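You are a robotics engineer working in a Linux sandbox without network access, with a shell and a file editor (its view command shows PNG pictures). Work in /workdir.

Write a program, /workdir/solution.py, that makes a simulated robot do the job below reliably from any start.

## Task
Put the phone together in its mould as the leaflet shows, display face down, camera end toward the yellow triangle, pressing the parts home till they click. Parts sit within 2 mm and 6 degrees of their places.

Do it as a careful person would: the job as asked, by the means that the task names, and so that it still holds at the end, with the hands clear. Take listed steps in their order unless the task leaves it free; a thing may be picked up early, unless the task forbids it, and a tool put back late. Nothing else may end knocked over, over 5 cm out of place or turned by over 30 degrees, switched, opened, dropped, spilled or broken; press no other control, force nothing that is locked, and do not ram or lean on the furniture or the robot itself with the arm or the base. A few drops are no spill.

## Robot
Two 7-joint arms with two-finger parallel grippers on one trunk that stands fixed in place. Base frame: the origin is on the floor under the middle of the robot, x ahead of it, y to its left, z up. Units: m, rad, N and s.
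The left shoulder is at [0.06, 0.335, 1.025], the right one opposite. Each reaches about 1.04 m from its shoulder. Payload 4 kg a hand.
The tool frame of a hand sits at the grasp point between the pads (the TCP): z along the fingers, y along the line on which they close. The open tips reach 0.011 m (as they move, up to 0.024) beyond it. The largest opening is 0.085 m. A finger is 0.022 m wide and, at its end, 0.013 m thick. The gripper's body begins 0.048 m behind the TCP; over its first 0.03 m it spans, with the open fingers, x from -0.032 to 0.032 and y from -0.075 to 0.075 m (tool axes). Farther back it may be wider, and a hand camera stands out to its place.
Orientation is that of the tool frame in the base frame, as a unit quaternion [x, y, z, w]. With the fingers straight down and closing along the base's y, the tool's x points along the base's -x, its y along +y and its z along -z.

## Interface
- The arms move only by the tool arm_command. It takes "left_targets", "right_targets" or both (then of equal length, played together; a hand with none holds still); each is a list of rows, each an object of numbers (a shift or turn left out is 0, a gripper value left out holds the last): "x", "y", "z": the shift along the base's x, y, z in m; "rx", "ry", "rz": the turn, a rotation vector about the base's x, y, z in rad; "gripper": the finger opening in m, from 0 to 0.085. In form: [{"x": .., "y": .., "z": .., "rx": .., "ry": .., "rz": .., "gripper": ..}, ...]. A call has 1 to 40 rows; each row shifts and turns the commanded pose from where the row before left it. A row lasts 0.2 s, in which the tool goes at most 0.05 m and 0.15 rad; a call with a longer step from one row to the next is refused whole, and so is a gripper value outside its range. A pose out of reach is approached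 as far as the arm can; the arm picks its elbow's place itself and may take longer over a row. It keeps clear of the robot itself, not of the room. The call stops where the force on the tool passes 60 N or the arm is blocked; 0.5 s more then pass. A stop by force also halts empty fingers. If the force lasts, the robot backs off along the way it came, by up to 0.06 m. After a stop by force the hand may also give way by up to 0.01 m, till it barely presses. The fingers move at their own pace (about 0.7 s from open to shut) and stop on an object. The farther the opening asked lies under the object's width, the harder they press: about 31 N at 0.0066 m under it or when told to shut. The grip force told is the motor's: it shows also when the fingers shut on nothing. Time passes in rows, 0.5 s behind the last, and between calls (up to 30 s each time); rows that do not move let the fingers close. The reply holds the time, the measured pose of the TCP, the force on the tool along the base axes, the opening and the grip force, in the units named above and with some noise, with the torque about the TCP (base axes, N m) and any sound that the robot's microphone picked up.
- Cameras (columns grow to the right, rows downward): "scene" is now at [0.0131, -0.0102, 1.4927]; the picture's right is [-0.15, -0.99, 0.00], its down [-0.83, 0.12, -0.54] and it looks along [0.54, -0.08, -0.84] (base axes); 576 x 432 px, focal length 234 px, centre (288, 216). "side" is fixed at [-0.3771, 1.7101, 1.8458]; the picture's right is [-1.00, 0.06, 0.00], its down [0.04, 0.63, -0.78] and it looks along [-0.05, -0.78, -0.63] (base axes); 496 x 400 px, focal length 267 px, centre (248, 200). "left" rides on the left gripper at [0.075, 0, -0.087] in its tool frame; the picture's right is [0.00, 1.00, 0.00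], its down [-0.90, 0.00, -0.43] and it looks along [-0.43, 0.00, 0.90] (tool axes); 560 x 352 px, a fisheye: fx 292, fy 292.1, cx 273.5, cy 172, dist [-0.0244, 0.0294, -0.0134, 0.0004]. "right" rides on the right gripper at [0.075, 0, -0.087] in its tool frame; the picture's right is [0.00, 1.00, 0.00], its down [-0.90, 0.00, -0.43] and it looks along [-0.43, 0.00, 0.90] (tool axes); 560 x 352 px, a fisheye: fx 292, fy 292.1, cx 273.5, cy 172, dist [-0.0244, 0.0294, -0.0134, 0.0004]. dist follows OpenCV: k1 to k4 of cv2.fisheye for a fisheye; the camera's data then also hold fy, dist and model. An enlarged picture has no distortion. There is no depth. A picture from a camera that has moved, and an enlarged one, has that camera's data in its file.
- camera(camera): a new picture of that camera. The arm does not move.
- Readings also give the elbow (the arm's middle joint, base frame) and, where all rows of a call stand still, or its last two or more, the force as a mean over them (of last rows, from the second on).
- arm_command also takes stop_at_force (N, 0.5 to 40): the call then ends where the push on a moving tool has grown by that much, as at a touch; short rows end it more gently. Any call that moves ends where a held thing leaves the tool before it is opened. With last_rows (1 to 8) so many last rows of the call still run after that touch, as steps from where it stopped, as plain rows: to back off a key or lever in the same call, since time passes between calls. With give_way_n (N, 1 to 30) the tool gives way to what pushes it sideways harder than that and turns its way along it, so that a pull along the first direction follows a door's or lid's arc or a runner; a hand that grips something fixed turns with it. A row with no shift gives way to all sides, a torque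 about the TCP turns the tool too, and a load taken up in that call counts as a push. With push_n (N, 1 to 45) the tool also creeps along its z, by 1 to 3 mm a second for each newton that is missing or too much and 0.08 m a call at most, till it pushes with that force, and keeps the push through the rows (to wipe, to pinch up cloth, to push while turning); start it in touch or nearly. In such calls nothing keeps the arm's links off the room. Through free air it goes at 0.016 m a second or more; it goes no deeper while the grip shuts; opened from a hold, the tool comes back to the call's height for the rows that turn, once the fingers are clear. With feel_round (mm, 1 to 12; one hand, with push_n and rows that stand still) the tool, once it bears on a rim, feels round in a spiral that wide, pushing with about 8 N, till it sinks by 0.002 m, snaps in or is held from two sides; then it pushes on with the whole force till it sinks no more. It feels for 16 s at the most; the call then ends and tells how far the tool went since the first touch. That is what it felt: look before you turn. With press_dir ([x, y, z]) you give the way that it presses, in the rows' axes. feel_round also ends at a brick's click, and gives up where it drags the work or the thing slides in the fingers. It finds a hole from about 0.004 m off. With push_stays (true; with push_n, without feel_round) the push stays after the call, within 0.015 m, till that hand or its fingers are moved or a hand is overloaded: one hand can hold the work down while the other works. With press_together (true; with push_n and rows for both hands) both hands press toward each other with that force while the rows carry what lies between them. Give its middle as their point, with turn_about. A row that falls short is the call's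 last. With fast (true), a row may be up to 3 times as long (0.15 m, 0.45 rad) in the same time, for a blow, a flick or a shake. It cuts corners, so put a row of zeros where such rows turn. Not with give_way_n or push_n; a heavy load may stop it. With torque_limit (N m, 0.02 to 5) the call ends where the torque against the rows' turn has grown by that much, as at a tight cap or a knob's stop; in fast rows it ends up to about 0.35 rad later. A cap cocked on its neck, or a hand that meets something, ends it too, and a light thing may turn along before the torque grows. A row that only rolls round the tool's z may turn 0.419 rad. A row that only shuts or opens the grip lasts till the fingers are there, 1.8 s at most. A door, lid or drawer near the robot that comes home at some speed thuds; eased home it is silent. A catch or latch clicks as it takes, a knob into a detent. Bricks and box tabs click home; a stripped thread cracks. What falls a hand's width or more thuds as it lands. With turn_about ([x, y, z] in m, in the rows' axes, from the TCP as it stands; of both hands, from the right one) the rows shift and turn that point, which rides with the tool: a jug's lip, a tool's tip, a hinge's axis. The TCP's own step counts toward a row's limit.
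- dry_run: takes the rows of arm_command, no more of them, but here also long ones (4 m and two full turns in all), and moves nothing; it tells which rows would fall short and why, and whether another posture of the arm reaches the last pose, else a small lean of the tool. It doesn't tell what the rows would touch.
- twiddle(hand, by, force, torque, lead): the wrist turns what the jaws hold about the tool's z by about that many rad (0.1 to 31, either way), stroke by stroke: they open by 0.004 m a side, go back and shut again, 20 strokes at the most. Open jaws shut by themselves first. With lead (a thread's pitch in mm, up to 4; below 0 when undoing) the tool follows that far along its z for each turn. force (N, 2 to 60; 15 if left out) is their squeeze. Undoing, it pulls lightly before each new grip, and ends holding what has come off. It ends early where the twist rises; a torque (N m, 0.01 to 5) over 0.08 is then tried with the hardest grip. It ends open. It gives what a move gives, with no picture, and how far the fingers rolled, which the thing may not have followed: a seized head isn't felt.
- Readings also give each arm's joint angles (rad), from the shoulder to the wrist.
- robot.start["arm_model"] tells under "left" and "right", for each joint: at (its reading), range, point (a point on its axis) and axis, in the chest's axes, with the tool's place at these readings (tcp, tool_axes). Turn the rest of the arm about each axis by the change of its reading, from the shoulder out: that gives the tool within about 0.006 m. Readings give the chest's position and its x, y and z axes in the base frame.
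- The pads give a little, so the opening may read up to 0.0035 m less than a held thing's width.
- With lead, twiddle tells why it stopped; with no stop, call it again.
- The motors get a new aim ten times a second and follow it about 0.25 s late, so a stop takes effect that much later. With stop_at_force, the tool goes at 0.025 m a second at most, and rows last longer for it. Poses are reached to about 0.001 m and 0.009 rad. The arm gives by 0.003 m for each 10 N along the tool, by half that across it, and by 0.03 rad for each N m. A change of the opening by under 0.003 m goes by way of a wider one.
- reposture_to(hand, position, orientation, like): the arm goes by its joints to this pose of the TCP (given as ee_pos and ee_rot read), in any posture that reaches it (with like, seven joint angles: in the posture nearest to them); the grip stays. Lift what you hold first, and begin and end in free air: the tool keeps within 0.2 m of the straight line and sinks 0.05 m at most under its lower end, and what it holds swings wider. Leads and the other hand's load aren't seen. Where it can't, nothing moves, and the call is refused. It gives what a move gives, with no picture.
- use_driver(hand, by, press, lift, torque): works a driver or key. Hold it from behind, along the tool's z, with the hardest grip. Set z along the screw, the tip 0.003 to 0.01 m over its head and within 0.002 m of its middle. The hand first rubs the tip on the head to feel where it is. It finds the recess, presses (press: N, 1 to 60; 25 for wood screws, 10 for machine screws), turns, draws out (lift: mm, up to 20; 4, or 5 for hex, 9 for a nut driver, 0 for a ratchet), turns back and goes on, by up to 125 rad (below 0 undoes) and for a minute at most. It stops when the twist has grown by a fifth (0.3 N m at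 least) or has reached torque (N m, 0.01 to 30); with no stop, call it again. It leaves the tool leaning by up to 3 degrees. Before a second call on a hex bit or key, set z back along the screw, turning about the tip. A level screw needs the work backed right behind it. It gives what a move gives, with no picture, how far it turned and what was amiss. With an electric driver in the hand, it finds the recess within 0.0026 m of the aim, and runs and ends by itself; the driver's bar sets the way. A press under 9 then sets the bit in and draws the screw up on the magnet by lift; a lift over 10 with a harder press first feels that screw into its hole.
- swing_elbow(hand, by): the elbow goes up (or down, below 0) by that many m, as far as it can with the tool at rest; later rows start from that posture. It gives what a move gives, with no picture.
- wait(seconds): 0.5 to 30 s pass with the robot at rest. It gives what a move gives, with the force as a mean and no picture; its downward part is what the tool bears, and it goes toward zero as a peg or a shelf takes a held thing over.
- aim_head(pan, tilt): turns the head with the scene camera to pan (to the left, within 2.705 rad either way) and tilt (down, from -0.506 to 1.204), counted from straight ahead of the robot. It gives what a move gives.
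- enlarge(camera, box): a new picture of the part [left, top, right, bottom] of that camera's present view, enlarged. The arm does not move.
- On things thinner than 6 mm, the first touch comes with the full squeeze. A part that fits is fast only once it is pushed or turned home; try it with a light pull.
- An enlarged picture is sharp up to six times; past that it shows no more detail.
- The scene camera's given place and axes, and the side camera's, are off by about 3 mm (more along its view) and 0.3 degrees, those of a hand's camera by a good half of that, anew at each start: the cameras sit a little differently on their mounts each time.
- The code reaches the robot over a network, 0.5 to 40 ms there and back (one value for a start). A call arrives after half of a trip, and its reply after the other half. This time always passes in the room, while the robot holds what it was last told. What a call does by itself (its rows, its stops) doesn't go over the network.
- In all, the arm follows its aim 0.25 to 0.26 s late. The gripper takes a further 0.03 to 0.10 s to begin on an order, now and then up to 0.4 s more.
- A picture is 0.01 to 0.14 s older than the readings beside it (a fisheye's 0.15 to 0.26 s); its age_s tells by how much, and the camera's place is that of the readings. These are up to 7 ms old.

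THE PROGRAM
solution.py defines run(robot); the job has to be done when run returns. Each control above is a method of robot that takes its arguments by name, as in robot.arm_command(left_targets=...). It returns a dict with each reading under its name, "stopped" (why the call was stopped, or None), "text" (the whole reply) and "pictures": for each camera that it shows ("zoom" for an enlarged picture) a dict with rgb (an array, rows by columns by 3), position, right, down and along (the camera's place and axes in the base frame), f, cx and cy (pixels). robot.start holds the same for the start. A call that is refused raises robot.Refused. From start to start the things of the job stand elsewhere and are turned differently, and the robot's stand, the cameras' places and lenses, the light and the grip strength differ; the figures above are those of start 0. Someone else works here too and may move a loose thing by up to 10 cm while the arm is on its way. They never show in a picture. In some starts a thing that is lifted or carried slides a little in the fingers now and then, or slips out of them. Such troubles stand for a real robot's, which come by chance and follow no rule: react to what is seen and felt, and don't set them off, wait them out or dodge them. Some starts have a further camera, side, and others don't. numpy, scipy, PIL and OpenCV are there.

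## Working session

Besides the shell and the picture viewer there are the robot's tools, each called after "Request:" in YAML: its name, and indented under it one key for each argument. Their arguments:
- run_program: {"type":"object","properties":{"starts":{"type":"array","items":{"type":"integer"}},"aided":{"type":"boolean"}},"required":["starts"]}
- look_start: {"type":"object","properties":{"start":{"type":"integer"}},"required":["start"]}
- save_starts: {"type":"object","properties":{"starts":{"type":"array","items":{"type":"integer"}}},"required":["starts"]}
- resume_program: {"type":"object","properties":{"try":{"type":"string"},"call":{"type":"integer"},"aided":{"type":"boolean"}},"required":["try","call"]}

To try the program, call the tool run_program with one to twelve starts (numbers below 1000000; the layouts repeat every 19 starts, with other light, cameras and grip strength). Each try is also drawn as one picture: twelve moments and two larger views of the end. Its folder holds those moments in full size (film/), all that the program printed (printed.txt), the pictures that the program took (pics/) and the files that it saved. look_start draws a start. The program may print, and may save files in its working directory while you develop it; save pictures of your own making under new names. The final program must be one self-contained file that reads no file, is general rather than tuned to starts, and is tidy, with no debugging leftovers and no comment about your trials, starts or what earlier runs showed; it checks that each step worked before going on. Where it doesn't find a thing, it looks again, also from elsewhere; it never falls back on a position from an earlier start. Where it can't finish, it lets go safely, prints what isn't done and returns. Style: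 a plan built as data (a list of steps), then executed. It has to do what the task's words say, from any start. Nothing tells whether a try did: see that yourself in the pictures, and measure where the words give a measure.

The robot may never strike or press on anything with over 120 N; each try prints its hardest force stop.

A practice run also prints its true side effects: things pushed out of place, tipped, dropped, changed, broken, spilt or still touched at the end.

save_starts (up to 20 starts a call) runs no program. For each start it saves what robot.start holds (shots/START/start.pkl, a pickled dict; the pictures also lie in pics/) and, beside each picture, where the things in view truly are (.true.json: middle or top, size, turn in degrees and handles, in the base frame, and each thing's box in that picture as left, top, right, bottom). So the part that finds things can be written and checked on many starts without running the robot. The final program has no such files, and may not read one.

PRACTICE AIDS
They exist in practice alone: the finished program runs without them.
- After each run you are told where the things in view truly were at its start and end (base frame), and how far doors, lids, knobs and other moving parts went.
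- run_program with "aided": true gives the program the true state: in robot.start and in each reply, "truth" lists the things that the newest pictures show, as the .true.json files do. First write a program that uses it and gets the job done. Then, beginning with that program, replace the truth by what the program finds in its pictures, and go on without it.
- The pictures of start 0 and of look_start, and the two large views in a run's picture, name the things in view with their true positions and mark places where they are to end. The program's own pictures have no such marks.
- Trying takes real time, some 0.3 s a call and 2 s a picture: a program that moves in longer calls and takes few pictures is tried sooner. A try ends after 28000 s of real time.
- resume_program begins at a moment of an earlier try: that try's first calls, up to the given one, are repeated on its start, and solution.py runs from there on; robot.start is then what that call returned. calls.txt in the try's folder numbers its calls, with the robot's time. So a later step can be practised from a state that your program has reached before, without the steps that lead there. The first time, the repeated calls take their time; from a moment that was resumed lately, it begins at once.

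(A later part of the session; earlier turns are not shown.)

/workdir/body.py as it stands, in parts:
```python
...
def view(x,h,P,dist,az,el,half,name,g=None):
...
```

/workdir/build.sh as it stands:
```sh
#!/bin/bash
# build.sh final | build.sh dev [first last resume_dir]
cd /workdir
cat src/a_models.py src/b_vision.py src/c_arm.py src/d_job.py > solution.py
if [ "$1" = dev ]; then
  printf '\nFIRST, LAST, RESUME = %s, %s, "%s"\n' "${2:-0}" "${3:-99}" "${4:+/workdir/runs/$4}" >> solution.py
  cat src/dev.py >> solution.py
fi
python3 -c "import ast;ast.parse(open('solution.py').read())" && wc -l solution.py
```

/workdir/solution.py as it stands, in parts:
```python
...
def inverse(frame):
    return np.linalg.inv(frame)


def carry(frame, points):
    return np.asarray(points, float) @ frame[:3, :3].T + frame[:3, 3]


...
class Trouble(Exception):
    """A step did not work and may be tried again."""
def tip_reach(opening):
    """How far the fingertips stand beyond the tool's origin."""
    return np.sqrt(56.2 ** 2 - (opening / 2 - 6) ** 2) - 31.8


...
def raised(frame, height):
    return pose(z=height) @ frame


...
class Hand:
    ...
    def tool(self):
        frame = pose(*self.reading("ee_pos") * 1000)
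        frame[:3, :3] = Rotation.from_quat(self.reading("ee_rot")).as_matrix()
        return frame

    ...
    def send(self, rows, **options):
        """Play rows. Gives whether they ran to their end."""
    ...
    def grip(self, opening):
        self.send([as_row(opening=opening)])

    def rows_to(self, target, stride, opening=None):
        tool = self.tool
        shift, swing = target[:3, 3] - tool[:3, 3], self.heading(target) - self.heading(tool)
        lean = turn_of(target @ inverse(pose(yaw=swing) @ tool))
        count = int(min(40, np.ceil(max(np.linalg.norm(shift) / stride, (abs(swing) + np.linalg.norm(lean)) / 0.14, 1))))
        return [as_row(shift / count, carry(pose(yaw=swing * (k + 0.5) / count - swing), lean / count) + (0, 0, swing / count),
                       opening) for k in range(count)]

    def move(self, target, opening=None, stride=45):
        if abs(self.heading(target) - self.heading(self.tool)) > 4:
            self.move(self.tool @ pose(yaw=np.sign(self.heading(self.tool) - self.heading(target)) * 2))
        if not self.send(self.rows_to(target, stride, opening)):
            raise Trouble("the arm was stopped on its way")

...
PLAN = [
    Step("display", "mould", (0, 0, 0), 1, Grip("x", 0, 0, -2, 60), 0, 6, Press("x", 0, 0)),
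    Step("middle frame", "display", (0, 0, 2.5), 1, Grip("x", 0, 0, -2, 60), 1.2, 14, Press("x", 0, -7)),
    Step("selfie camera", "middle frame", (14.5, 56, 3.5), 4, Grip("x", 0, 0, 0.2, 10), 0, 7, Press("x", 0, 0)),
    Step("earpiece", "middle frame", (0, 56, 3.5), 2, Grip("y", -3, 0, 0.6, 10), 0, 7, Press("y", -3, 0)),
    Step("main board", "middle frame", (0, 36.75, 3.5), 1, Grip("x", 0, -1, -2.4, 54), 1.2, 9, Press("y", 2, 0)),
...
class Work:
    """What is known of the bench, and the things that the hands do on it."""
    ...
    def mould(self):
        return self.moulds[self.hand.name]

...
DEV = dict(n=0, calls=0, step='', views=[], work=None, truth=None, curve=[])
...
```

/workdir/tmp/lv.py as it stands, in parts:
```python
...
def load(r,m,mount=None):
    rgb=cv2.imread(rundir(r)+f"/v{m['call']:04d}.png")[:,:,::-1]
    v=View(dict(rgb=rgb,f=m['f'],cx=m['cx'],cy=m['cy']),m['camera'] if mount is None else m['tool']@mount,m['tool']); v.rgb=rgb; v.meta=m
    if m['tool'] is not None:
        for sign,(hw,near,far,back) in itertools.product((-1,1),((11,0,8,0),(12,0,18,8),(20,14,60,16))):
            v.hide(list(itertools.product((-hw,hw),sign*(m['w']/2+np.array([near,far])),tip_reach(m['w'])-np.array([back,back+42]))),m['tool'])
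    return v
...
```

Request:
resume_program:
  try: "016_start0"
  call: 89
  aided: true

```text
start 0: the program ran to its end; ended at 306 s after 120 calls; force stops 0; side effects: none; picture: runs/042_start0/film.png
truly, at the start (base frame, m): cleaned display middle [0.438, 0.174, 0.754], turned -89.0 degrees; earpiece middle [0.421, -0.223, 0.755], turned -89.0 degrees; selfie camera middle [0.469, -0.222, 0.755], turned -89.0 degrees; vibration motor middle [0.517, -0.221, 0.755], turned -89.0 degrees; middle frame middle [0.439, 0.084, 0.755], turned -89.0 degrees; main board middle [0.548, 0.175, 0.754], turned -89.0 degrees; board cover middle [0.549, 0.085, 0.754], turned -89.0 degrees; small battery middle [0.622, 0.176, 0.755], turned -89.0 degrees; link cable middle [0.623, 0.086, 0.755], turned -89.0 degrees; phone back middle [0.463, -0.132, 0.756], turned -89.0 degrees; charging board middle [0.583, -0.116, 0.755], turned -89.0 degrees; main camera middle [0.584, -0.174, 0.755], turned -89.0 degrees; wide camera middle [0.585, -0.232, 0.755], turned -89.0 degrees; loudspeaker middle [0.647, -0.115, 0.755], turned -89.0 degrees; port cover middle [0.648, -0.173, 0.755], turned -89.0 degrees; lens cover middle [0.649, -0.231, 0.754], turned -89.0 degrees
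truly, at the end (base frame, m): cleaned display middle [0.438, 0.174, 0.754], turned -89.0 degrees; earpiece middle [0.421, -0.223, 0.755], turned -89.0 degrees; selfie camera middle [0.469, -0.222, 0.755], turned -89.0 degrees; vibration motor middle [0.517, -0.221, 0.755], turned -89.0 degrees; middle frame middle [0.439, 0.084, 0.755], turned -89.0 degrees; main board middle [0.372, -0.007, 0.741], turned -88.0 degrees; board cover middle [0.549, 0.085, 0.754], turned -89.0 degrees; small battery middle [0.622, 0.176, 0.755], turned -89.0 degrees; link cable middle [0.623, 0.086, 0.755], turned -89.0 degrees; phone back middle [0.463, -0.132, 0.756], turned -89.0 degrees; charging board middle [0.583, -0.116, 0.755], turned -89.0 degrees; main camera middle [0.584, -0.174, 0.755], turned -89.0 degrees; wide camera middle [0.585, -0.232, 0.755], turned -89.0 degrees; loudspeaker middle [0.647, -0.115, 0.755], turned -89.0 degrees; port cover middle [0.648, -0.173, 0.755], turned -89.0 degrees; lens cover middle [0.649, -0.231, 0.754], turned -89.0 degrees
R at [  -0.37 -133.07  -18.  ] 0.9 next side [([0.371, -0.015, 0.741], [0.74, 0.742], -89.0, 0)]
R   -18.1 tips [ -29.05 -133.8   -18.19] w=0.0 gf=23.7 F=[-0.3  1.7  3.6]
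R at [   8.89 -132.53  -18.  ] 1.5 next outer [([0.372, -0.025, 0.741], [0.74, 0.742], -89.0, 0)]
R   -18.1 tips [  33.01 -132.4   -18.09] w=0.1 gf=24.9 F=[-0.1 -1.  -0.1]
R at [  -4.76 -133.18  -18.  ] 1.7 next side shovel [([0.371, -0.011, 0.741], [0.74, 0.742], -88.0, 0)]
R   -11.2 tips [ -30.86 -133.87  -12.68] w=0.2 gf=23.7 F=[ 0.3 -0.7  0.4]
R at [  -4.8 -132.8  -18. ] 1.8 next outer shovel [([0.371, -0.011, 0.741], [0.74, 0.742], -88.0, 0)]
R   -14.4 tips [  20.89 -132.71  -14.43] w=0.0 gf=24.9 F=[0.2 0.1 0.5]
R at [  -4.72 -133.1   -18.  ] 1.7 next side rake [([0.371, -0.011, 0.741], [0.74, 0.742], -88.0, 0)]
R   -12.9 tips [ -34.55 -133.02  -12.9 ] w=0.0 gf=24.2 F=[-0.1  3.3  4.5]
R at [   3.05 -132.46  -18.  ] 2.3 next outer rake [([0.372, -0.019, 0.741], [0.74, 0.742], -88.0, 0)]
R   -14.4 tips [  31.08 -131.57  -14.48] w=0.0 gf=23.5 F=[ 0.1 -2.1  4.3]
R at [  -9.16 -132.6   -18.  ] 2.7 next  [([0.372, -0.007, 0.741], [0.74, 0.742], -88.0, 0)]
```

```bash
cd /workdir
cat > tmp/drops.py <<'E'

DROP_P = 0.65
_transport = Work.transport
DROPPED = set()
def _t(self, step, target):
    rng = np.random.default_rng([PLAN.index(next(s for s in PLAN if s.part == step.part)), int(abs(self.mould[0, 3] * 1000))])
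    if step.part in DROPPED or rng.random() > DROP_P: return _transport(self, step, target)
    DROPPED.add(step.part); h = self.hand; goals = []
    h.move = lambda t, *a, **k: goals.append(t); h.travel = lambda t, level, **k: goals.append(raised(t, level - carry(t, (0, 0, tip_reach(h.opening)))[2]))
    try: _transport(self, step, target)
    finally: del h.move, h.travel
    pts = np.array([h.tool[:3, 3]] + [g[:3, 3] for g in goals]); L = np.linalg.norm(np.diff(pts, axis=0), axis=1); left = rng.uniform(0.05, 0.92) * L.sum()
    for g, l in zip(goals, L):
        if left > l: h.move(g, stride=25); left -= l; continue
        rows = h.rows_to(g, 25); k = int(left / l * len(rows))
        h.send([r if i < k else {**r, 'gripper': (step.grip.width + 4) / 1000} for i, r in enumerate(rows)][:k + 1])
        print('DROP', step.part, carry(inverse(self.mould), (h.tool @ self.held)[:3, 3]))
        raise Trouble('forced drop')
Work.transport = _t
_find = Work.find
def _f(self, step):
    try: return _find(self, step)
    finally: print('  SEEN', [(t['name'], carry(inverse(self.mould), np.multiply(t['centre'], 1000)).round(), t['yaw'], t['tilt'], t['foot_top_z']) for t in DEV['truth'] or [] if step.part in t['name']])
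Work.find = _f
_inst2 = Work.install
def _go_on(self, step):
    try: _inst2(self, step)
    except Trouble as e:
        print('FAILED', e); self.built.append(step.part); self.play[step.part] = np.eye(4)
        if PLAN.index(step) < 2: raise
Work.install = _go_on
TAIL = 40
E
./build.sh dev && cat tmp/drops.py >> solution.py
```

```text
1469 solution.py
```

Request:
run_program:
  starts: [22,23]
  aided: true

```text
start 22: the program ran to its end; ended at 220 s after 165 calls; force stops 0; side effects: none; picture: runs/043_start22/film.png
truly, at the start (base frame, m): cleaned display middle [0.425, 0.136, 0.754], turned -91.0 degrees; earpiece middle [0.43, -0.262, 0.755], turned -90.0 degrees; selfie camera middle [0.478, -0.262, 0.755], turned -90.0 degrees; vibration motor middle [0.526, -0.262, 0.755], turned -90.0 degrees; middle frame middle [0.424, 0.046, 0.755], turned -91.0 degrees; main board middle [0.535, 0.135, 0.754], turned -91.0 degrees; board cover middle [0.534, 0.045, 0.754], turned -91.0 degrees; small battery middle [0.609, 0.134, 0.755], turned -91.0 degrees; link cable middle [0.608, 0.044, 0.755], turned -91.0 degrees; phone back middle [0.473, -0.172, 0.756], turned -90.0 degrees; charging board middle [0.593, -0.159, 0.755], turned -90.0 degrees; main camera middle [0.594, -0.217, 0.755], turned -90.0 degrees; wide camera middle [0.594, -0.275, 0.755], turned -90.0 degrees; loudspeaker middle [0.657, -0.159, 0.755], turned -90.0 degrees; port cover middle [0.658, -0.217, 0.755], turned -90.0 degrees; lens cover middle [0.658, -0.275, 0.754], turned -90.0 degrees
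truly, at the end (base frame, m): cleaned display middle [0.425, 0.136, 0.754], turned -91.0 degrees; earpiece middle [0.43, -0.262, 0.755], turned -90.0 degrees; selfie camera middle [0.478, -0.262, 0.755], turned -90.0 degrees; vibration motor middle [0.526, -0.262, 0.755], turned -90.0 degrees; middle frame middle [0.424, 0.046, 0.755], turned -91.0 degrees; main board middle [0.535, 0.135, 0.754], turned -91.0 degrees; board cover middle [0.534, 0.045, 0.754], turned -91.0 degrees; small battery middle [0.609, 0.134, 0.755], turned -91.0 degrees; link cable middle [0.608, 0.044, 0.755], turned -91.0 degrees; phone back middle [0.473, -0.172, 0.756], turned -90.0 degrees; charging board middle [0.593, -0.159, 0.755], turned -90.0 degrees; main camera middle [0.594, -0.217, 0.755], turned -90.0 degrees; wide camera middle [0.594, -0.275, 0.755], turned -90.0 degrees; loudspeaker middle [0.657, -0.159, 0.755], turned -90.0 degrees; port cover middle [0.658, -0.217, 0.755], turned -90.0 degrees; lens cover middle [0.658, -0.275, 0.754], turned -90.0 degrees
mould: the arm does not reach there
mould: it is not where it seemed to be
mould: it is not where it seemed to be
mould: it is not where it seemed to be
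mould: the arm does not reach there
mould: the arm does not reach there
Stopped: the mould was not found.
Not put in: display, middle frame, selfie camera, earpiece, main board, wide camera, main camera, board cover, vibration motor, charging board, loudsp

start 23: the program ran to its end; ended at 3128 s after 2535 calls; force stops 0; side effects: none; picture: runs/043_start23/film.png
truly, at the start (base frame, m): cleaned display middle [0.445, 0.078, 0.754], turned -94.0 degrees; earpiece middle [0.437, -0.322, 0.755], turned -82.0 degrees; selfie camera middle [0.484, -0.315, 0.755], turned -82.0 degrees; middle frame middle [0.439, -0.011, 0.755], turned -94.0 degrees; main board middle [0.555, 0.071, 0.754], turned -94.0 degrees; board cover middle [0.549, -0.018, 0.754], turned -94.0 degrees; small battery middle [0.629, 0.067, 0.755], turned -94.0 degrees; link cable middle [0.623, -0.023, 0.755], turned -94.0 degrees; phone back middle [0.467, -0.226, 0.756], turned -82.0 degrees; charging board middle [0.584, -0.196, 0.755], turned -82.0 degrees; main camera middle [0.593, -0.254, 0.755], turned -82.0 degrees; wide camera middle [0.601, -0.311, 0.755], turned -82.0 degrees; loudspeaker middle [0.648, -0.187, 0.755], turned -82.0 degrees; port cover middle [0.656, -0.245, 0.755], turned -82.0 degrees; lens cover middle [0.664, -0.302, 0.754], turned -82.0 degrees; large parts board middle [0.52, 0.029, 0.748], turned -94.0 degrees
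truly, at the end (base frame, m): cleaned display middle [0.505, -0.115, 0.759], turned -90.0 degrees; earpiece middle [0.561, -0.115, 0.764], turned -90.0 degrees; selfie camera middle [0.561, -0.13, 0.764], turned -90.0 degrees; middle frame middle [0.505, -0.115, 0.762], turned -90.0 degrees; main board middle [0.542, -0.115, 0.763], turned -91.0 degrees; board cover middle [0.545, -0.13, 0.765], turned -91.0 degrees; small battery middle [0.498, -0.115, 0.764], turned -90.0 degrees; link cable middle [0.497, -0.125, 0.765], turned -90.0 degrees; phone back middle [0.505, -0.115, 0.765], turned -90.0 degrees; charging board middle [0.528, -0.152, 0.749], turned -81.0 degrees; main camera middle [0.544, -0.097, 0.765], turned -91.0 degrees; lens cover middle [0.606, -0.14, 0.746], turned 123.0 degrees; clamp bar middle [0.451, 0.308, 0.758], turned -90.0 degrees; clamp bar middle [0.451, 0.252, 0.758], turned -90.0 degrees; thumb nut middle [0.569, 0.308, 0.752], turned -90.0 degrees; end stop middle [0.58, 0.531, 0.76], turned -90.0 degrees
charging board: the fingers did not close on it
charging board: the fingers did not close on it
charging board: the fingers did not close on it
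charging board: the fingers did not close on it
charging board: the fingers did not close on it
charging board: the fingers did not close on it
charging board: the fingers did not close on it
FAILED the charging board could not be put in
loudspeaker: it slipped out of the fingers
DROP port cover [93.29 95.7  24.  ]
port cover: forced drop
port cover: it does not go home
port cover: the fingers did not close on it
DROP battery [-88.49  27.66  24.1 ]
battery: forced drop
battery: it slipped out of the fingers
DROP link cable [-3.74 10.83 26.6 ]
link cable: forced drop
link cable: the fingers did not close on it
link cable: the fingers did not close on it
DROP back [ 65.36 -22.22  23.2 ]
back: forced drop
DROP lens cover [29.04 64.09 25.3 ]
lens cover: forced drop
lens cover: its edges do not fit the pictures
lens cover: its edges do not fit the pictures
lens cover: its edges do not fit the pictures
lens cover: the views of it do not agree
lens cover: its edges do not fit the pictures
lens cover: its edges do not fit the pictures
lens cover: its edges do not fit the pictures
lens cover: it is not where it was seen
lens cover: its edges do not fit the pictures
lens cover: the views of it do not agree
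lens cover: the views of it do not agree
lens cover: the views of it do not agree
lens cover: the arm does not reach there
lens cover: its edges do not fit the pictures
FAILED the lens cover was not found
The phone is put together.
== done lens cover calls 195 real 684s
```

```bash
cd /workdir; head -60 runs/043_start22/log.txt | cut -c1-220; echo; grep -n "DROP\|SEEN\|WAYS\|^==\|^[a-z]\|PUT BACK\|FAILED\|route" runs/043_start23/log.txt | cut -c1-210
```

```text
    ov1 locate mould s=0.90 at [505.73 -65.76 758.  ] deg [ -0.     0.   -90.04] moved [-0.12 -0.09 -0.  ]
      score 0.83
  [10] arm_command ['stopped in row 22 (left hand): the force on the tool changed by as much as was asked; the commanded pose now l']
  [13] bear(3): clicks 0 -0.1/2 -0.1/4 -0.2/5 tips [506.25 -64.94 757.62] w=0.0 gf=29.0 F=[-1.5  1.1  4.7]
  [15] bear(1): clicks 0 -0.2/8 tips [506.25 -64.9  757.62] w=0.0 gf=28.2 F=[-1.8  1.7  8. ]
  [17] bear(1): clicks 0 -0.2/11 tips [506.25 -64.94 757.62] w=0.0 gf=29.1 F=[-2.4  3.3 10.8]
    ov2 locate mould s=0.91 at [505.79 -65.76 757.78] deg [ -0.     0.   -90.04] moved [ 0.    0.05 -0.  ]
      score 0.82
    ov3 locate mould s=0.94 at [505.66 -65.86 757.78] deg [ -0.     0.   -89.93] moved [ 0.1  -0.13  0.  ]
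      score 0.82
    ov4 locate mould s=0.93 at [505.4  -66.27 757.78] deg [  0.    -0.   -90.04] moved [0.11 0.3  0.  ]
      score 0.66
    ov5 locate mould s=0.63 at [505.61 -64.83 757.78] deg [  0.   0. -90.] moved [-0.24  0.26 -0.  ]
      score 0.66
    ov6 locate mould s=0.62 at [505.09 -64.92 757.78] deg [ -0.     0.   -90.01] moved [ 0.27 -0.04 -0.  ]
      score 0.71
    ov7 locate mould s=0.87 at [505.05 -64.69 757.78] deg [  0.     0.   -90.04] moved [-0.02 -0.03  0.  ]
      score 0.83
    ov8 locate mould s=0.93 at [504.88 -64.12 757.78] deg [  0.   0. -90.] moved [ 0.24  0.17 -0.  ]
      score 0.73
  [39] measure_mould(35): [504.98 -65.18 757.78] -90.12 mount [ 1.71 -0.29 -0.68] [ 0.7  -5.11  0.56]
    ov9 locate mould s=0.81 at [505.34 -65.36 757.78] deg [ -0.     0.   -90.09] moved [ 0.18 -0.04 -0.  ]
      score 0.82
  [53] arm_command ['stopped in row 23 (right hand): the force on the tool changed by as much as was asked; the commanded pose now ']
  [55] bear(2): clicks 0 -0.0/3 -0.0/5 tips [505.25 -66.04 757.82] w=0.1 gf=20.2 F=[-0.2 -0.8  5.1]
  [57] bear(1): clicks 0 -0.1/7 tips [505.25 -66.04 757.72] w=0.1 gf=20.2 F=[-0.2 -1.2  7.1]
  [59] bear(1): clicks 0 -0.1/8 tips [505.25 -66.04 757.72] w=0.1 gf=20.4 F=[-1.  -1.6  8. ]
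    ov10 locate mould s=0.77 at [505.33 -65.37 757.89] deg [ -0.     0.   -90.08] moved [ 0.01 -0.01 -0.  ]
      score 0.82
    ov11 locate mould s=0.86 at [505.29 -65.21 757.89] deg [ -0.    0.  -90.1] moved [-0.16 -0.04 -0.  ]
      score 0.82
    ov12 locate mould s=0.86 at [504.57 -65.43 757.89] deg [ -0.     0.   -89.91] moved [ 0.06  0.32 -0.  ]
      score 0.64
    ov13 locate mould s=0.79 at [504.53 -64.62 757.89] deg [  0.     0.   -90.17] moved [ 0.02 -0.14 -0.  ]
      score 0.67
mould: the arm does not reach there
    ov14 locate mould s=0.28 at [-262.08   47.52    0.22] deg [ 0.   -0.   -0.77] moved [0.02 0.1  0.  ]
      score 0.33
mould: it is not where it seemed to be
    ov15 locate mould s=0.02 at [-361.61  -20.88    0.22] deg [ 0.   -0.    1.49] moved [-0.23  0.77  0.  ]
      score 0.33
mould: it is not where it seemed to be
    ov16 locate mould s=0.28 at [-262.03   24.2     0.22] deg [ 0.  -0.  -0.7] moved [-0.13 -0.   -0.  ]
      score 0.33
mould: it is not where it seemed to be
    ov17 locate mould s=0.92 at [-0.15 -0.08  0.22] deg [-0.    0.   -0.12] moved [ 0.06 -0.02 -0.  ]
      score 0.82
  [94] arm_command ['stopped in row 22 (left hand): the force on the tool changed by as much as was asked; the commanded pose now l']
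  [96] bear(2): clicks 0 -0.1/3 -0.1/5 tips [-0.48  1.17 -0.06] w=0.0 gf=27.3 F=[-1.2  0.6  5. ]
  [98] bear(1): clicks 0 -0.2/6 tips [-0.48  1.17 -0.16] w=0.0 gf=27.2 F=[-1.2  1.   6.4]
  [100] bear(1): clicks 0 -0.2/9 tips [-0.48  1.17 -0.16] w=0.0 gf=28.1 F=[-1.8  3.5  9.4]
    ov18 locate mould s=0.98 at [-0.16 -0.02  0.01] deg [ 0.   -0.   -0.11] moved [-0.    0.06 -0.  ]
      score 0.83
    ov19 locate mould s=0.89 at [ 0.18 -0.06  0.01] deg [ 0.   -0.   -0.06] moved [-0.06 -0.04  0.  ]
      score 0.81
    ov20 locate mould s=0.89 at [-0.28 -0.25  0.01] deg [ 0.   -0.   -0.16] moved [-0.13  0.45  0.  ]
      score 0.66
    ov21 locate mould s=0.75 at [-0.2  -0.15  0.01] deg [ 0.    0.   -0.06] moved [ 0.64 -0.08  0.  ]
      score 0.65
    ov22 locate mould s=0.61 at [ 0.62 -0.22  0.01] deg [ 0.    0.   -0.01] moved [-0.02 -0.21 -0.  ]

91:== 0 display (call 89)
100:  SEEN [('cleaned display', array([-193.,  -60.,   -4.]), -94.0, 0, [0.753, 0.755])]
101:  [98] ways(0): WAYS 4.2 b3.8 x [ 0  0 -2 60] tilt 0.00 | 3.0 b3.8 x [-0.  0. -2. 60.] tilt 0.00 | 3.0 b3.8 x [-0. -3. -2. 60.] tilt 0.00
106:    route [-194.14  -59.68] [[-182.  -54.]
108:DROP display [ -6.53 -21.18  26.37]
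109:display: forced drop
135:  SEEN [('cleaned display', array([-10., -38.,   6.]), -90.0, 4, [0.758, 0.769])]
136:  [136] ways(0): WAYS 4.2 b3.8 x [ 0  0 -2 60] tilt 0.07 | 3.0 b3.8 x [ 0.  0. -2. 60.] tilt 0.07 | 3.0 b4.9 x [ 0.01  0.   -2.87 60.03] tilt 0.00
141:    route [-10.5  -38.21] [] [-0. -0.]
158:== done display calls 89 real 182s
159:== 1 middle frame (call 178)
167:  SEEN [('middle frame', array([-104.,  -66.,   -3.]), -94.0, 0, [0.753, 0.756])]
168:  [186] ways(0): WAYS 4.2 b5.0 x [ 0  0 -2 60] tilt 0.00 | 3.0 b5.0 x [-0.  0. -2. 60.] tilt 0.00 | 3.0 b5.0 x [-0. -3. -2. 60.] tilt 0.00
173:    route [-104.21  -66.  ] [[-49. -42.]] [-0.26  0.28]
190:== done middle frame calls 56 real 92s
191:== 2 selfie camera (call 234)
199:  SEEN [('selfie camera', array([200., -21.,  -3.]), -82.0, 0, [0.753, 0.758])]
200:  [242] ways(0): WAYS 4.2 b4.2 x [ 0.   0.   0.2 10. ] tilt 0.00 | 3.0 b6.4 x [ 0.  0. -2. 10.] tilt 0.00 | 3.0 b6.4 y [ 0.  0. -2. 10.] tilt 0.00
205:    route [199.1  -21.45] [[159.  28.]
208:DROP selfie camera [105.04  50.76  23.2 ]
209:selfie camera: forced drop
224:  SEEN [('selfie camera', array([119.,  51., -11.]), -90.0, 0, [0.745, 0.75])]
225:  [273] ways(0): WAYS 4.2 b4.2 x [ 0.   0.   0.2 10. ] tilt 0.00 | 3.0 b4.4 x [-0.  0. -2. 10.] tilt 0.00 | 3.0 b4.4 y [ 0.  0. -2. 10.] tilt 0.00
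230:    route [118.79  51.75] [[63. 52.]] [14.63 56.29]
250:== done selfie camera calls 89 real 151s
251:== 3 earpiece (call 323)
259:  SEEN [('earpiece', array([207., -68.,  -3.]), -82.0, 0, [0.753, 0.757])]
260:  [329] ways(0): WAYS 4.2 b3.4 y [-3.   0.   0.6 10. ] tilt 0.00 | 3.0 b6.0 y [ 0.  0. -2. 10.] tilt 0.00 | 3.0 b6.0 x [-0.  0. -2. 15.] tilt 0.00
265:    route [208.56 -67.31] [[144.  52.]
267:DROP earpiece [187.19 -27.22  23.3 ]
268:earpiece: forced drop
283:  SEEN [('earpiece', array([193., -39., -11.]), -84.0, 0, [0.745, 0.749])]
284:  [356] ways(0): WAYS 3.0 b4.0 x [-0.  0. -2. 15.] tilt 0.00 | 2.9 b4.0 x [-0.  -3.5 -2.  15. ] tilt 0.00 | 2.9 b4.0 x [-0. -7. -2. 15.] tilt 0.00
289:    route [192.33 -37.31] [] [206.97 -67.65]
293:  [375] put_back(8): PUT BACK
303:  SEEN [('earpiece', array([207., -68.,  -3.]), -82.0, 0, [0.753, 0.757])]
304:  [385] ways(0): WAYS 4.2 b3.4 y [-3.   0.   0.6 10. ] tilt 0.00 | 3.0 b6.0 y [ 0.  0. -2. 10.] tilt 0.00 | 3.0 b6.0 x [ 0.  0. -2. 15.] tilt 0.00
309:    route [208.72 -67.43] [[144.  52.]
338:== done earpiece calls 135 real 234s
339:== 4 main board (call 458)
347:  SEEN [('main board', array([-186.,   50.,   -4.]), -94.0, 0, [0.753, 0.755])]
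348:  [467] ways(0): WAYS 4.2 b3.2 x [ 0.  -1.  -2.4 54. ] tilt 0.00 | 2.8 b2.8 x [ 0.  0. -2. 54.] tilt 0.00 | 2.8 b2.8 y [ 0.  -0.  -2.  24.6] tilt 0.00
353:    route [-187.2    51.18] [[-97. -17.]] [ 0.39 37.32]
354:DROP main board [-38.44  14.91  26.2 ]
355:main board: forced drop
370:  SEEN [('main board', array([-56.,   4., -10.]), -90.0, 4, [0.745, 0.751])]
371:  [491] ways(0): WAYS 2.5 b2.6 y [-6.45  0.01 -3.25 24.61] tilt 0.00 | 2.1 b2.3 y [-9.67  0.01 -3.45 24.61] tilt 0.00 | 1.9 b2.1 y [-12.89   0.01  -3.66  24.61] tilt 0.00
376:    route [-56.8   3.8] [[-157.   19.]] [-186.65   49.88]
381:  [512] put_back(9): PUT BACK
391:  SEEN [('main board', array([-186.,   50.,   -4.]), -94.0, 0, [0.753, 0.755])]
392:  [523] ways(0): WAYS 4.2 b3.2 x [ 0.  -1.  -2.4 54. ] tilt 0.00 | 2.8 b2.8 x [ 0.  0. -2. 54.] tilt 0.00 | 2.8 b2.8 y [ 0.   0.  -2.  24.6] tilt 0.00
397:    route [-185.99   49.64] [[-109.  -17.]] [ 0.39 37.32]
418:== done main board calls 112 real 234s
419:== 5 wide camera (call 570)
427:  SEEN [('wide camera', array([196.,  96.,  -3.]), -82.0, 0, [0.753, 0.757])]
428:  [578] ways(0): WAYS 4.2 b4.2 x [ 0.   0.  -0.3  9.8] tilt 0.00 | 3.0 b5.9 x [ 0.   0.  -2.   9.8] tilt 0.00 | 3.0 b5.9 y [ 0.   0.  -2.   9.8] tilt 0.00
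433:    route [195.57  97.66] [[163.  64.]] [-4.8  39.96]
434:DROP wide camera [65.83 48.04 24.9 ]
435:wide camera: forced drop
450:  SEEN [('wide camera', array([ 83.,  50., -11.]), -109.0, 0, [0.745, 0.749])]
451:  [610] ways(0): WAYS 4.2 b3.9 x [ 0.   0.  -0.3  9.8] tilt 0.00 | 3.0 b3.9 x [ 0.   0.  -2.   9.8] tilt 0.00 | 2.9 b3.9 x [ 0.   -3.45 -2.    9.8 ] tilt 0.00
456:    route [83.67 51.56] [] [-4.8  39.96]
485:== done wide camera calls 101 real 199s
486:== 6 main camera (call 671)
494:  SEEN [('main camera', array([139.,  88.,  -3.]), -82.0, 0, [0.753, 0.757])]
495:  [677] ways(0): WAYS 4.2 b3.3 y [-3.2  0.   0.2 12.8] tilt 0.00 | 3.0 b5.5 y [ 0.   0.  -2.  12.8] tilt 0.00 | 3.0 b5.5 x [ 0.   0.  -2.  12.8] tilt 0.00
500:    route [138.74  88.54] [[113.  52.]] [-19.29  39.1 ]
501:DROP main camera [ 3.62 41.26 24.59]
502:main camera: forced drop
548:  SEEN [('main camera', array([26., 43.,  8.]), -89.0, 6, [0.763, 0.769])]
549:  [712] ways(0): WAYS 2.9 b4.4 x [ 0.21 -4.25 -2.86 13.15] tilt 0.00 | 2.9 b3.5 y [ 4.39  0.05 -2.92 12.89] tilt 0.00 | 2.9 b4.7 x [-0.  -8.4 -2.  12.8] tilt 0.12
554:    route [25.87 43.15] [[110.  52.]] [138.69  88.1 ]
558:  [732] put_back(10): PUT BACK
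568:  SEEN [('main camera', array([139.,  88.,  -3.]), -82.0, 0, [0.753, 0.758])]
569:  [742] ways(0): WAYS 4.2 b3.3 y [-3.2  0.   0.2 12.8] tilt 0.00 | 3.0 b5.5 x [ 0.   0.  -2.  12.8] tilt 0.00 | 3.0 b5.5 y [ 0.   0.  -2.  12.8] tilt 0.00
574:    route [139.57  88.93] [[113.  52.]] [-19.29  39.1 ]
599:== done main camera calls 137 real 279s
600:== 7 board cover (call 808)
608:  SEEN [('board cover', array([-97.,  44.,  -4.]), -94.0, 0, [0.753, 0.756])]
609:  [816] ways(0): WAYS 4.2 b3.8 y [ 0.5  0.  -1.2 16.4] tilt 0.00 | 3.0 b4.4 x [-0.  0. -2. 23.] tilt 0.00 | 3.0 b4.6 y [ 0.   0.  -2.  16.4] tilt 0.00
614:    route [-97.36  43.79] [] [15.94 39.79]
631:== done board cover calls 59 real 119s
632:== 8 vibration motor (call 867)
640:  SEEN [('vibration motor', array([193.,  27.,  -3.]), -82.0, 0, [0.753, 0.757])]
641:  [875] ways(0): WAYS 4.2 b3.5 x [0.  0.  0.4 9.2] tilt 0.00 | 3.0 b5.9 x [ 0.   0.  -2.   9.2] tilt 0.00 | 3.0 b5.9 y [ 0.   0.  -2.   9.2] tilt 0.00
646:    route [191.56  28.15] [[130.  52.]
648:DROP vibration motor [107.25  47.77  24.4 ]
649:vibration motor: forced drop
664:  SEEN [('vibration motor', array([129.,  50., -11.]), -81.0, 0, [0.745, 0.749])]
665:  [904] ways(0): WAYS 4.2 b3.5 x [0.  0.  0.4 9.2] tilt 0.00 | 3.0 b3.9 x [-0.   0.  -2.   9.2] tilt 0.00 | 3.0 b3.9 x [-0.  -3.3 -2.   9.2] tilt 0.00
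670:    route [129.11  49.64] [[58. 40.]] [ 22.17 -43.1 ]
688:== done vibration motor calls 83 real 147s
689:== 9 charging board (call 950)
697:  SEEN [('charging board', array([81., 79., -3.]), -82.0, 0, [0.753, 0.757])]
698:  [956] ways(0): WAYS 3.7 b2.7 x [  0.  -10.5   0.9   8.8] tilt 0.00 | 2.8 b2.8 x [ 0.   0.  -2.  16.8] tilt 0.00 | 2.8 b2.8 y [ 0.   -0.08 -2.   21.65] tilt 0.00
702:charging board: the fingers did not close on it
712:  SEEN [('charging board', array([82., 80., -3.]), -81.0, 0, [0.753, 0.757])]
713:  [975] ways(0): WAYS 3.0 b2.7 x [  0.  -10.5   0.9   8.8] tilt 0.00 | 2.8 b2.8 x [ 0.   0.  -2.  16.8] tilt 0.00 | 2.8 b2.8 y [ 0.   -0.07 -2.   21.65] tilt 0.00
718:    route [81.18 80.82] [[31.  4.]] [  6.67 -49.47]
719:DROP charging board [30.52  4.36 22.92]
720:charging board: forced drop
747:  SEEN [('charging board', array([38., 18., -9.]), -81.0, 0, [0.747, 0.751])]
748:  [1002] ways(0): WAYS -2.0 b0.0 x [  0.  -10.5   0.9   8.8] tilt 0.00 | -3.0 b0.0 x [ 0.   0.  -2.  16.8] tilt 0.00 | -3.0 b0.0 y [ 0.   -0.07 -2.   21.65] tilt 0.00
758:charging board: the fingers did not close on it
785:  SEEN [('charging board', array([38., 18., -9.]), -81.0, 0, [0.747, 0.751])]
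786:  [1038] ways(0): WAYS -2.7 b0.0 x [  0.  -10.5   0.9   8.8] tilt 0.00 | -3.0 b0.0 x [ 0.   0.  -2.  16.8] tilt 0.00 | -3.0 b0.0 y [ 0.   -0.07 -2.   21.65] tilt 0.00
790:charging board: the fingers did not close on it
817:  SEEN [('charging board', array([38., 18., -9.]), -81.0, 0, [0.747, 0.751])]
818:  [1067] ways(0): WAYS -3.0 b0.0 x [ 0.   0.  -2.  16.8] tilt 0.00 | -3.0 b0.0 y [ 0.   -0.07 -2.   21.65] tilt 0.00 | -3.0 b0.0 x [ 0.   -3.23 -2.   16.8 ] tilt 0.00
822:charging board: the fingers did not close on it
849:  SEEN [('charging board', array([38., 18., -9.]), -81.0, 0, [0.747, 0.751])]
850:  [1097] ways(0): WAYS -3.0 b0.0 y [ 0.   -0.07 -2.   21.65] tilt 0.00 | -3.1 b0.0 y [-3.47 -0.07 -2.   21.65] tilt 0.00 | -3.1 b0.0 y [ 3.47 -0.07 -2.   21.65] tilt 0.00
854:charging board: the fingers did not close on it
880:  SEEN [('charging board', array([38., 18., -9.]), -81.0, 0, [0.747, 0.751])]
881:  [1125] ways(0): WAYS -2.1 b1.0 y [10.4  -0.07 -2.   21.65] tilt 0.00 | -3.1 b0.0 y [-6.93 -0.08 -2.   21.65] tilt 0.00 | -3.1 b0.0 y [ 6.93 -0.08 -2.   21.65] tilt 0.00
888:charging board: the fingers did not close on it
915:  SEEN [('charging board', array([37., 23., -9.]), -81.0, 0, [0.747, 0.751])]
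916:  [1155] ways(0): WAYS -3.0 b0.0 x [ 0.    3.23 -2.   16.8 ] tilt 0.00 | -3.1 b0.0 x [ 0.    6.45 -2.   16.8 ] tilt 0.00 | -3.1 b0.0 y [-6.93 -0.07 -2.   21.65] tilt 0.00
920:charging board: the fingers did not close on it
947:  SEEN [('charging board', array([37., 23., -9.]), -81.0, 0, [0.747, 0.751])]
948:  [1181] ways(0): WAYS -3.1 b0.0 y [-6.93 -0.07 -2.   21.65] tilt 0.00 | -3.1 b0.0 y [ 6.93 -0.07 -2.   21.65] tilt 0.00 | -3.2 b0.0 y [-10.4   -0.07  -2.    21.65] tilt 0.00
952:charging board: the fingers did not close on it
979:  SEEN [('charging board', array([37., 23., -9.]), -81.0, 0, [0.747, 0.751])]
980:  [1213] ways(0): WAYS -3.1 b0.0 y [ 6.93 -0.08 -2.   21.65] tilt 0.00 | -3.2 b0.0 y [10.4  -0.08 -2.   21.65] tilt 0.00 | -3.2 b0.0 x [ 0.  12.9 -2.  16.8] tilt 0.00
990:charging board: the fingers did not close on it
992:== done charging board calls 279 real 581s
993:FAILED the charging board could not be put in
994:== 10 loudspeaker (call 1229)
1002:  SEEN [('loudspeaker', array([ 72., 143.,  -3.]), -82.0, 0, [0.753, 0.758])]
1003:  [1235] ways(0): WAYS 4.2 b3.5 y [ 0.   0.   1.  21.4] tilt 0.00 | 3.0 b6.5 x [ 0.  0. -2. 18.] tilt 0.00 | 3.0 b6.5 y [ 0.   -0.03 -2.   21.45] tilt 0.00
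1007:    route [ 72.3  143.01] [] [-12.73 -49.53]
1009:loudspeaker: it slipped out of the fingers
1048:  SEEN [('loudspeaker', array([47., 70., -9.]), -86.0, 0, [0.747, 0.752])]
1049:  [1262] ways(0): WAYS 2.9 b4.5 y [ 3.67 -0.03 -2.   21.45] tilt 0.00 | 2.9 b4.5 y [ 7.33 -0.03 -2.   21.45] tilt 0.00 | 2.8 b4.5 y [11.   -0.03 -2.   21.45] tilt 0.00
1055:    route [46.26 70.12] [] [ 72.52 143.01]
1059:  [1279] put_back(8): PUT BACK
1069:  SEEN [('loudspeaker', array([ 72., 143.,  -3.]), -82.0, 0, [0.753, 0.758])]
1070:  [1289] ways(0): WAYS 4.2 b3.5 y [ 0.   0.   1.  21.4] tilt 0.00 | 3.0 b6.5 x [ 0.  0. -2. 18.] tilt 0.00 | 3.0 b6.5 y [ 0.   -0.02 -2.   21.45] tilt 0.00
1074:    route [ 73.99 142.97] [] [-12.73 -49.53]
1092:== done loudspeaker calls 98 real 186s
1093:== 11 port cover (call 1327)
1101:  SEEN [('port cover', array([130., 151.,  -3.]), -82.0, 0, [0.753, 0.757])]
1102:  [1333] ways(0): WAYS 4.2 b3.6 y [ 1.5  0.   0.5 13. ] tilt 0.00 | 3.0 b6.3 x [ 0.   0.  -2.  16.4] tilt 0.00 | 3.0 b6.1 y [ 0. -0. -2. 13.] tilt 0.00
1107:    route [129.58 152.23] [[43. 16.]] [  7.2 -54.4]
1108:DROP port cover [93.29 95.7  24.  ]
1109:port cover: forced drop
1140:  SEEN [('port cover', array([100., 109., -11.]), -84.0, 0, [0.745, 0.749])]
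1141:  [1363] ways(0): WAYS 4.2 b3.6 y [ 1.5  0.   0.5 13. ] tilt 0.00 | 3.0 b4.3 x [ 0.   0.  -2.  16.4] tilt 0.00 | 3.0 b4.1 y [ 0. -0. -2. 13.] tilt 0.00
1146:    route [101.47 109.83] [[55. 40.]] [  7.2 -54.4]
1217:port cover: it does not go home
1248:  SEEN [('port cover', array([  7., -55.,   6.]), -90.0, 0, [0.762, 0.766])]
1249:  [1605] ways(0): WAYS -0.7 b1.1 y [ 1.5  0.   0.5 13. ] tilt 0.00 | -2.0 b1.1 y [ 3.4  0.  -2.  13. ] tilt 0.00 | -2.0 b1.1 y [ 6.8  0.  -2.  13. ] tilt 0.00
1254:port cover: the fingers did not close on it
1285:  SEEN [('port cover', array([  7., -53.,   6.]), -89.0, 0, [0.762, 0.766])]
1341:== done port cover calls 470 real 877s
1342:== 12 battery (call 1797)
1350:  SEEN [('small battery', array([-182.,  124.,   -3.]), -94.0, 0, [0.753, 0.757])]
1351:  [1806] ways(0): WAYS 4.2 b3.6 x [ 0.   0.   0.8 44. ] tilt 0.00 | 3.0 b6.4 x [-0.  0. -2. 44.] tilt 0.00 | 3.0 b6.4 y [ 0.  0. -2. 60.] tilt 0.00
1359:    route [-182.12  122.94] [[-133.   43.]] [ 0.34 -7.  ]
1360:DROP battery [-88.49  27.66  24.1 ]
1361:battery: forced drop
1383:  SEEN [('small battery', array([-109.,   35.,   -4.]), -90.0, 18, [0.745, 0.763])]
1384:  [1853] ways(0): WAYS 3.0 b8.7 y [ 0.    0.02 -5.09 60.03] tilt 0.00 | 3.0 b4.3 x [-0.68  0.   -8.9  43.23] tilt 0.00 | 3.0 b6.4 y [-3.  0. -2. 60.] tilt 0.32
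1389:    route [-108.29   34.27] [[-133.   43.]] [-182.06  123.71]
1393:  [1871] put_back(9): PUT BACK
1403:  SEEN [('small battery', array([-181.,  124.,   -3.]), -94.0, 0, [0.753, 0.757])]
1404:  [1882] ways(0): WAYS 4.2 b3.6 x [ 0.   0.   0.8 44. ] tilt 0.00 | 3.0 b6.4 x [ 0.  0. -2. 44.] tilt 0.00 | 3.0 b6.4 y [ 0.  0. -2. 60.] tilt 0.00
1409:    route [-181.96  124.84] [[-133.   43.]] [ 0.34 -7.  ]
1425:battery: it slipped out of the fingers
1444:  SEEN [('small battery', array([-0., -8.,  6.]), -90.0, 0, [0.762, 0.766])]
1453:== done battery calls 177 real 578s
1454:== 13 link cable (call 1974)
1462:  SEEN [('link cable', array([-92., 118.,  -3.]), -94.0, 0, [0.753, 0.756])]
1463:  [1980] ways(0): WAYS 4.2 b4.2 x [ 0.   0.  -0.8 11. ] tilt 0.00 | 3.0 b5.4 y [ 0.    0.05 -2.   75.1 ] tilt 0.00 | 2.9 b5.4 y [-3.75  0.05 -2.   75.1 ] tilt 0.00
1468:    route [-92.5 118.2] [] [10.04 -7.54]
1469:DROP link cable [-3.74 10.83 26.6 ]
1470:link cable: forced drop
1488:  SEEN [('link cable', array([-8., 25., 10.]), -88.0, 0, [0.766, 0.77])]
1489:  [2013] ways(0): WAYS 3.2 b2.0 x [ 0.   0.  -0.8 11. ] tilt 0.05 | 3.0 b3.5 y [ 0.    0.05 -2.   75.1 ] tilt 0.05 | 2.9 b3.4 y [-3.75  0.05 -2.   75.1 ] tilt 0.05
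1493:link cable: the fingers did not close on it
1512:  SEEN [('link cable', array([-7., 25., 10.]), -89.0, 0, [0.766, 0.77])]
1513:  [2041] ways(0): WAYS 3.2 b2.7 x [ 0.   0.  -0.8 11. ] tilt 0.00 | 3.0 b3.3 y [ 0.    0.05 -2.   75.1 ] tilt 0.00 | 2.9 b3.3 y [-3.75  0.05 -2.   75.1 ] tilt 0.00
1517:link cable: the fingers did not close on it
1536:  SEEN [('link cable', array([-7., 25., 10.]), -90.0, 0, [0.766, 0.77])]
1537:  [2073] ways(0): WAYS 3.0 b3.4 y [ 0.    0.05 -2.   75.1 ] tilt 0.00 | 2.9 b3.4 y [-3.75  0.05 -2.   75.1 ] tilt 0.00 | 2.9 b3.4 y [ 3.75  0.05 -2.   75.1 ] tilt 0.00
1548:    route [-7.35 25.41] [] [-92.06 118.24]
1552:  [2101] put_back(9): PUT BACK
1562:  SEEN [('link cable', array([-92., 119.,  -3.]), -94.0, 0, [0.753, 0.756])]
1563:  [2111] ways(0): WAYS 4.2 b4.2 x [ 0.   0.  -0.8 11. ] tilt 0.00 | 3.0 b5.4 y [ 0.    0.05 -2.   75.1 ] tilt 0.00 | 2.9 b5.4 y [-3.75  0.05 -2.   75.1 ] tilt 0.00
1568:    route [-93.49 119.29] [] [10.04 -7.54]
1610:== done link cable calls 259 real 721s
1611:== 14 back (call 2233)
1625:  SEEN [('phone back', array([111., -38.,  -2.]), -82.0, 0, [0.753, 0.76])]
1626:  [2242] ways(0): WAYS 4.2 b4.9 x [ 0  0  2 60] tilt 0.00 | 3.0 b8.9 x [-0.  0. -2. 60.] tilt 0.00 | 3.0 b8.9 x [-0.  3. -2. 60.] tilt 0.00
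1631:    route [110.04 -36.15] [] [0.28 0.8 ]
1632:DROP back [ 65.36 -22.22  23.2 ]
1633:back: forced drop
1648:  SEEN [('phone back', array([ 84., -31.,  -4.]), -87.0, 19, [0.74, 0.769])]
1649:  [2269] ways(0): WAYS 2.0 b4.7 x [ -0.   -66.    -2.    59.64] tilt 0.28 | 1.8 b2.8 x [ -0.58 -66.14 -11.51  59.22] tilt 0.00 | 1.7 b2.5 x [-1.28 54.12 -9.25 59.64] tilt 0.00
1654:    route [ 85.83 -30.78] [] [111.05 -37.27]
1658:  [2288] put_back(10): PUT BACK
1674:  SEEN [('phone back', array([111., -38.,  -2.]), -82.0, 0, [0.753, 0.76])]
1675:  [2299] ways(0): WAYS 4.2 b4.9 x [ 0  0  2 60] tilt 0.00 | 3.0 b8.9 x [-0.  0. -2. 60.] tilt 0.00 | 3.0 b8.9 x [-0. -3. -2. 60.] tilt 0.00
1680:    route [110.42 -36.6 ] [] [0.28 0.8 ]
1698:== done back calls 105 real 359s
1699:== 15 lens cover (call 2338)
1707:  SEEN [('lens cover', array([187., 159.,  -4.]), -82.0, 0, [0.753, 0.756])]
1708:  [2344] ways(0): WAYS 4.2 b3.6 y [ 0.   0.  -1.2 18. ] tilt 0.00 | 3.0 b4.4 x [-0.  0. -2. 31.] tilt 0.00 | 3.0 b4.4 y [ 0.  0. -2. 18.] tilt 0.00
1713:    route [188.22 160.76] [] [-12.15  39.58]
1714:DROP lens cover [29.04 64.09 25.3 ]
1715:lens cover: forced drop
1745:lens cover: its edges do not fit the pictures
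1774:lens cover: its edges do not fit the pictures
1804:lens cover: its edges do not fit the pictures
1818:lens cover: the views of it do not agree
1848:lens cover: its edges do not fit the pictures
1877:lens cover: its edges do not fit the pictures
1907:lens cover: its edges do not fit the pictures
1910:lens cover: it is not where it was seen
1940:lens cover: its edges do not fit the pictures
1954:lens cover: the views of it do not agree
1968:lens cover: the views of it do not agree
1983:lens cover: the views of it do not agree
1984:lens cover: the arm does not reach there
2013:lens cover: its edges do not fit the pictures
2014:  SEEN [('lens cover', array([ 25., 101., -12.]), 123.0, 162, [0.739, 0.753])]
2016:== done lens cover calls 195 real 684s
2017:FAILED the lens cover was not found
```

View /workdir/runs/043_start22/film.png

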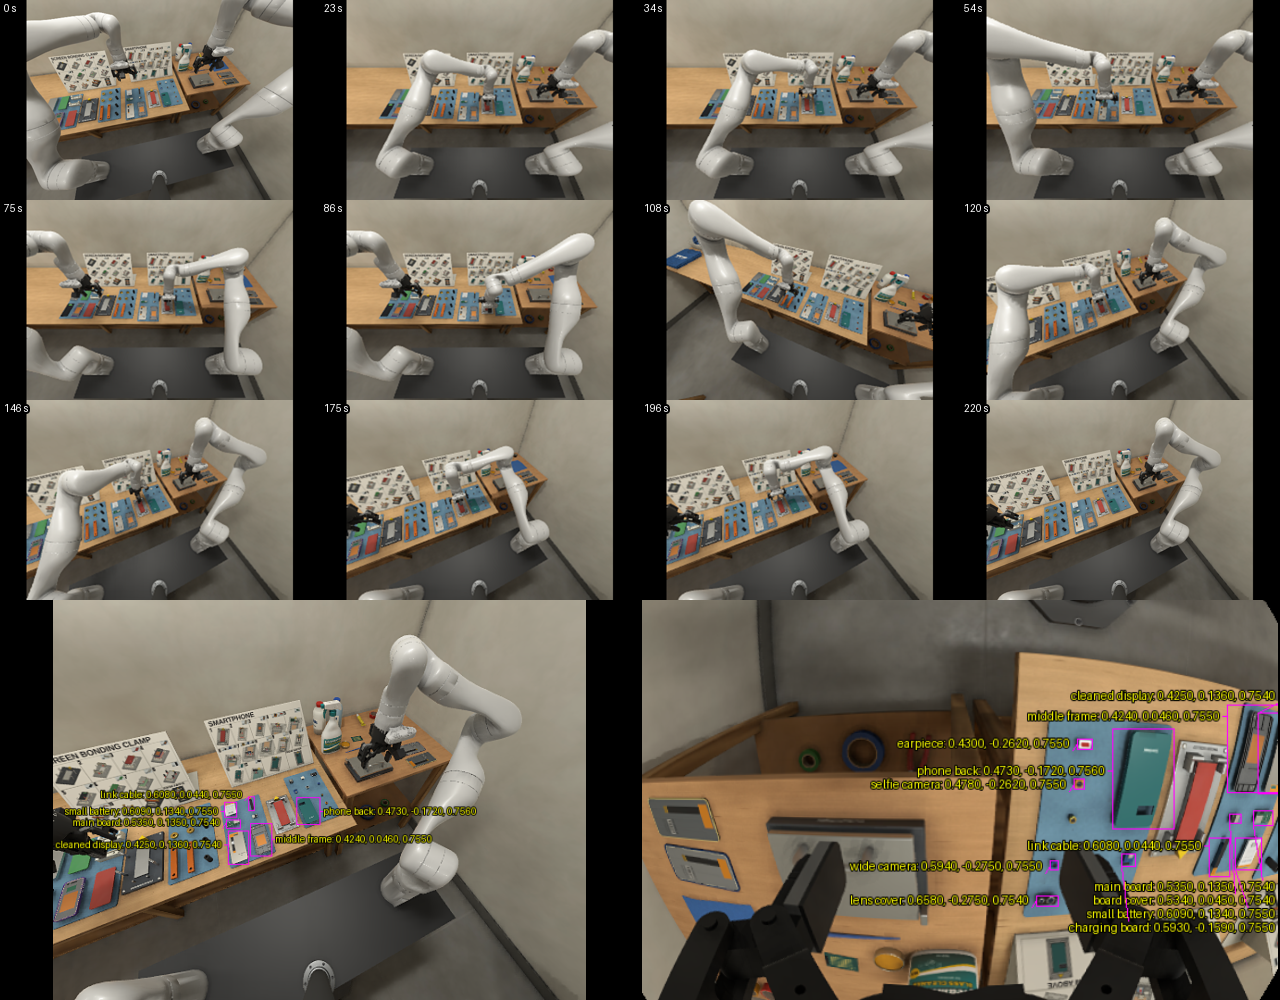

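```bash
cd /workdir
sed -n 60,75p runs/043_start22/calls.txt | cut -c1-400; ls runs/043_start22 | grep -v "^ov\|^v0" ; python3 - <<'E'
import pickle,numpy as np
np.set_printoptions(precision=2,suppress=True,linewidth=200)
for k in (0,3,4,12):
    s=pickle.load(open(f'/workdir/shots/{k}/start.pkl','rb')); print(k,s['right_joint angles'],s['left_joint angles'],s['chest position'],s['right_ee_pos'])
print(s['arm_model']['right']['range'])
E
```

```text
60 83.0 s wait
61 85.1 s arm_command
62 86.3 s arm_command
63 87.3 s wait
64 87.3 s enlarge
65 88.6 s arm_command
66 89.6 s arm_command
67 90.6 s wait
68 90.6 s enlarge
69 92.7 s arm_command
70 93.5 s arm_command
71 94.5 s wait
72 94.5 s enlarge
73 95.3 s arm_command
74 97.5 s arm_command
75 99.8 s arm_command
calls.txt
film
film.png
log.txt
pics
printed.txt
solution.py
views.pkl
0 [0.564, 0.562, 0.96, 1.482, -0.466, 1.339, -2.71] [0.051, 0.52, -0.492, 1.401, 0.248, 1.281, 2.585] [0.0, 0.0001, 1.0249] [0.5377, -0.3372, 0.9936]
3 [-0.726, 0.672, -1.473, 1.597, 0.672, 1.489, 2.358] [0.115, 0.606, -0.574, 1.274, 0.321, 1.353, 2.466] [-0.0001, 0.0, 1.0249] [0.4635, -0.2842, 1.027]
4 [0.283, 0.572, 0.881, 1.438, -0.443, 1.339, -2.52] [0.433, 0.677, -0.316, 0.834, 0.195, 1.653, 2.477] [-0.0, -0.0001, 1.0248] [0.5367, -0.4459, 0.9915]
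12 [0.531, 0.478, 1.152, 1.396, -0.435, 1.539, -2.552] [0.016, 0.578, -0.677, 1.276, 0.354, 1.407, 2.473] [0.0001, -0.0, 1.0248] [0.5009, -0.4071, 1.0744]
[[-3.05433, 3.05433], [-2.19911, 2.19911], [-3.05433, 3.05433], [0.03491, 2.53073], [-3.05433, 3.05433], [-2.04204, 2.04204], [-3.05433, 3.05433]]
```

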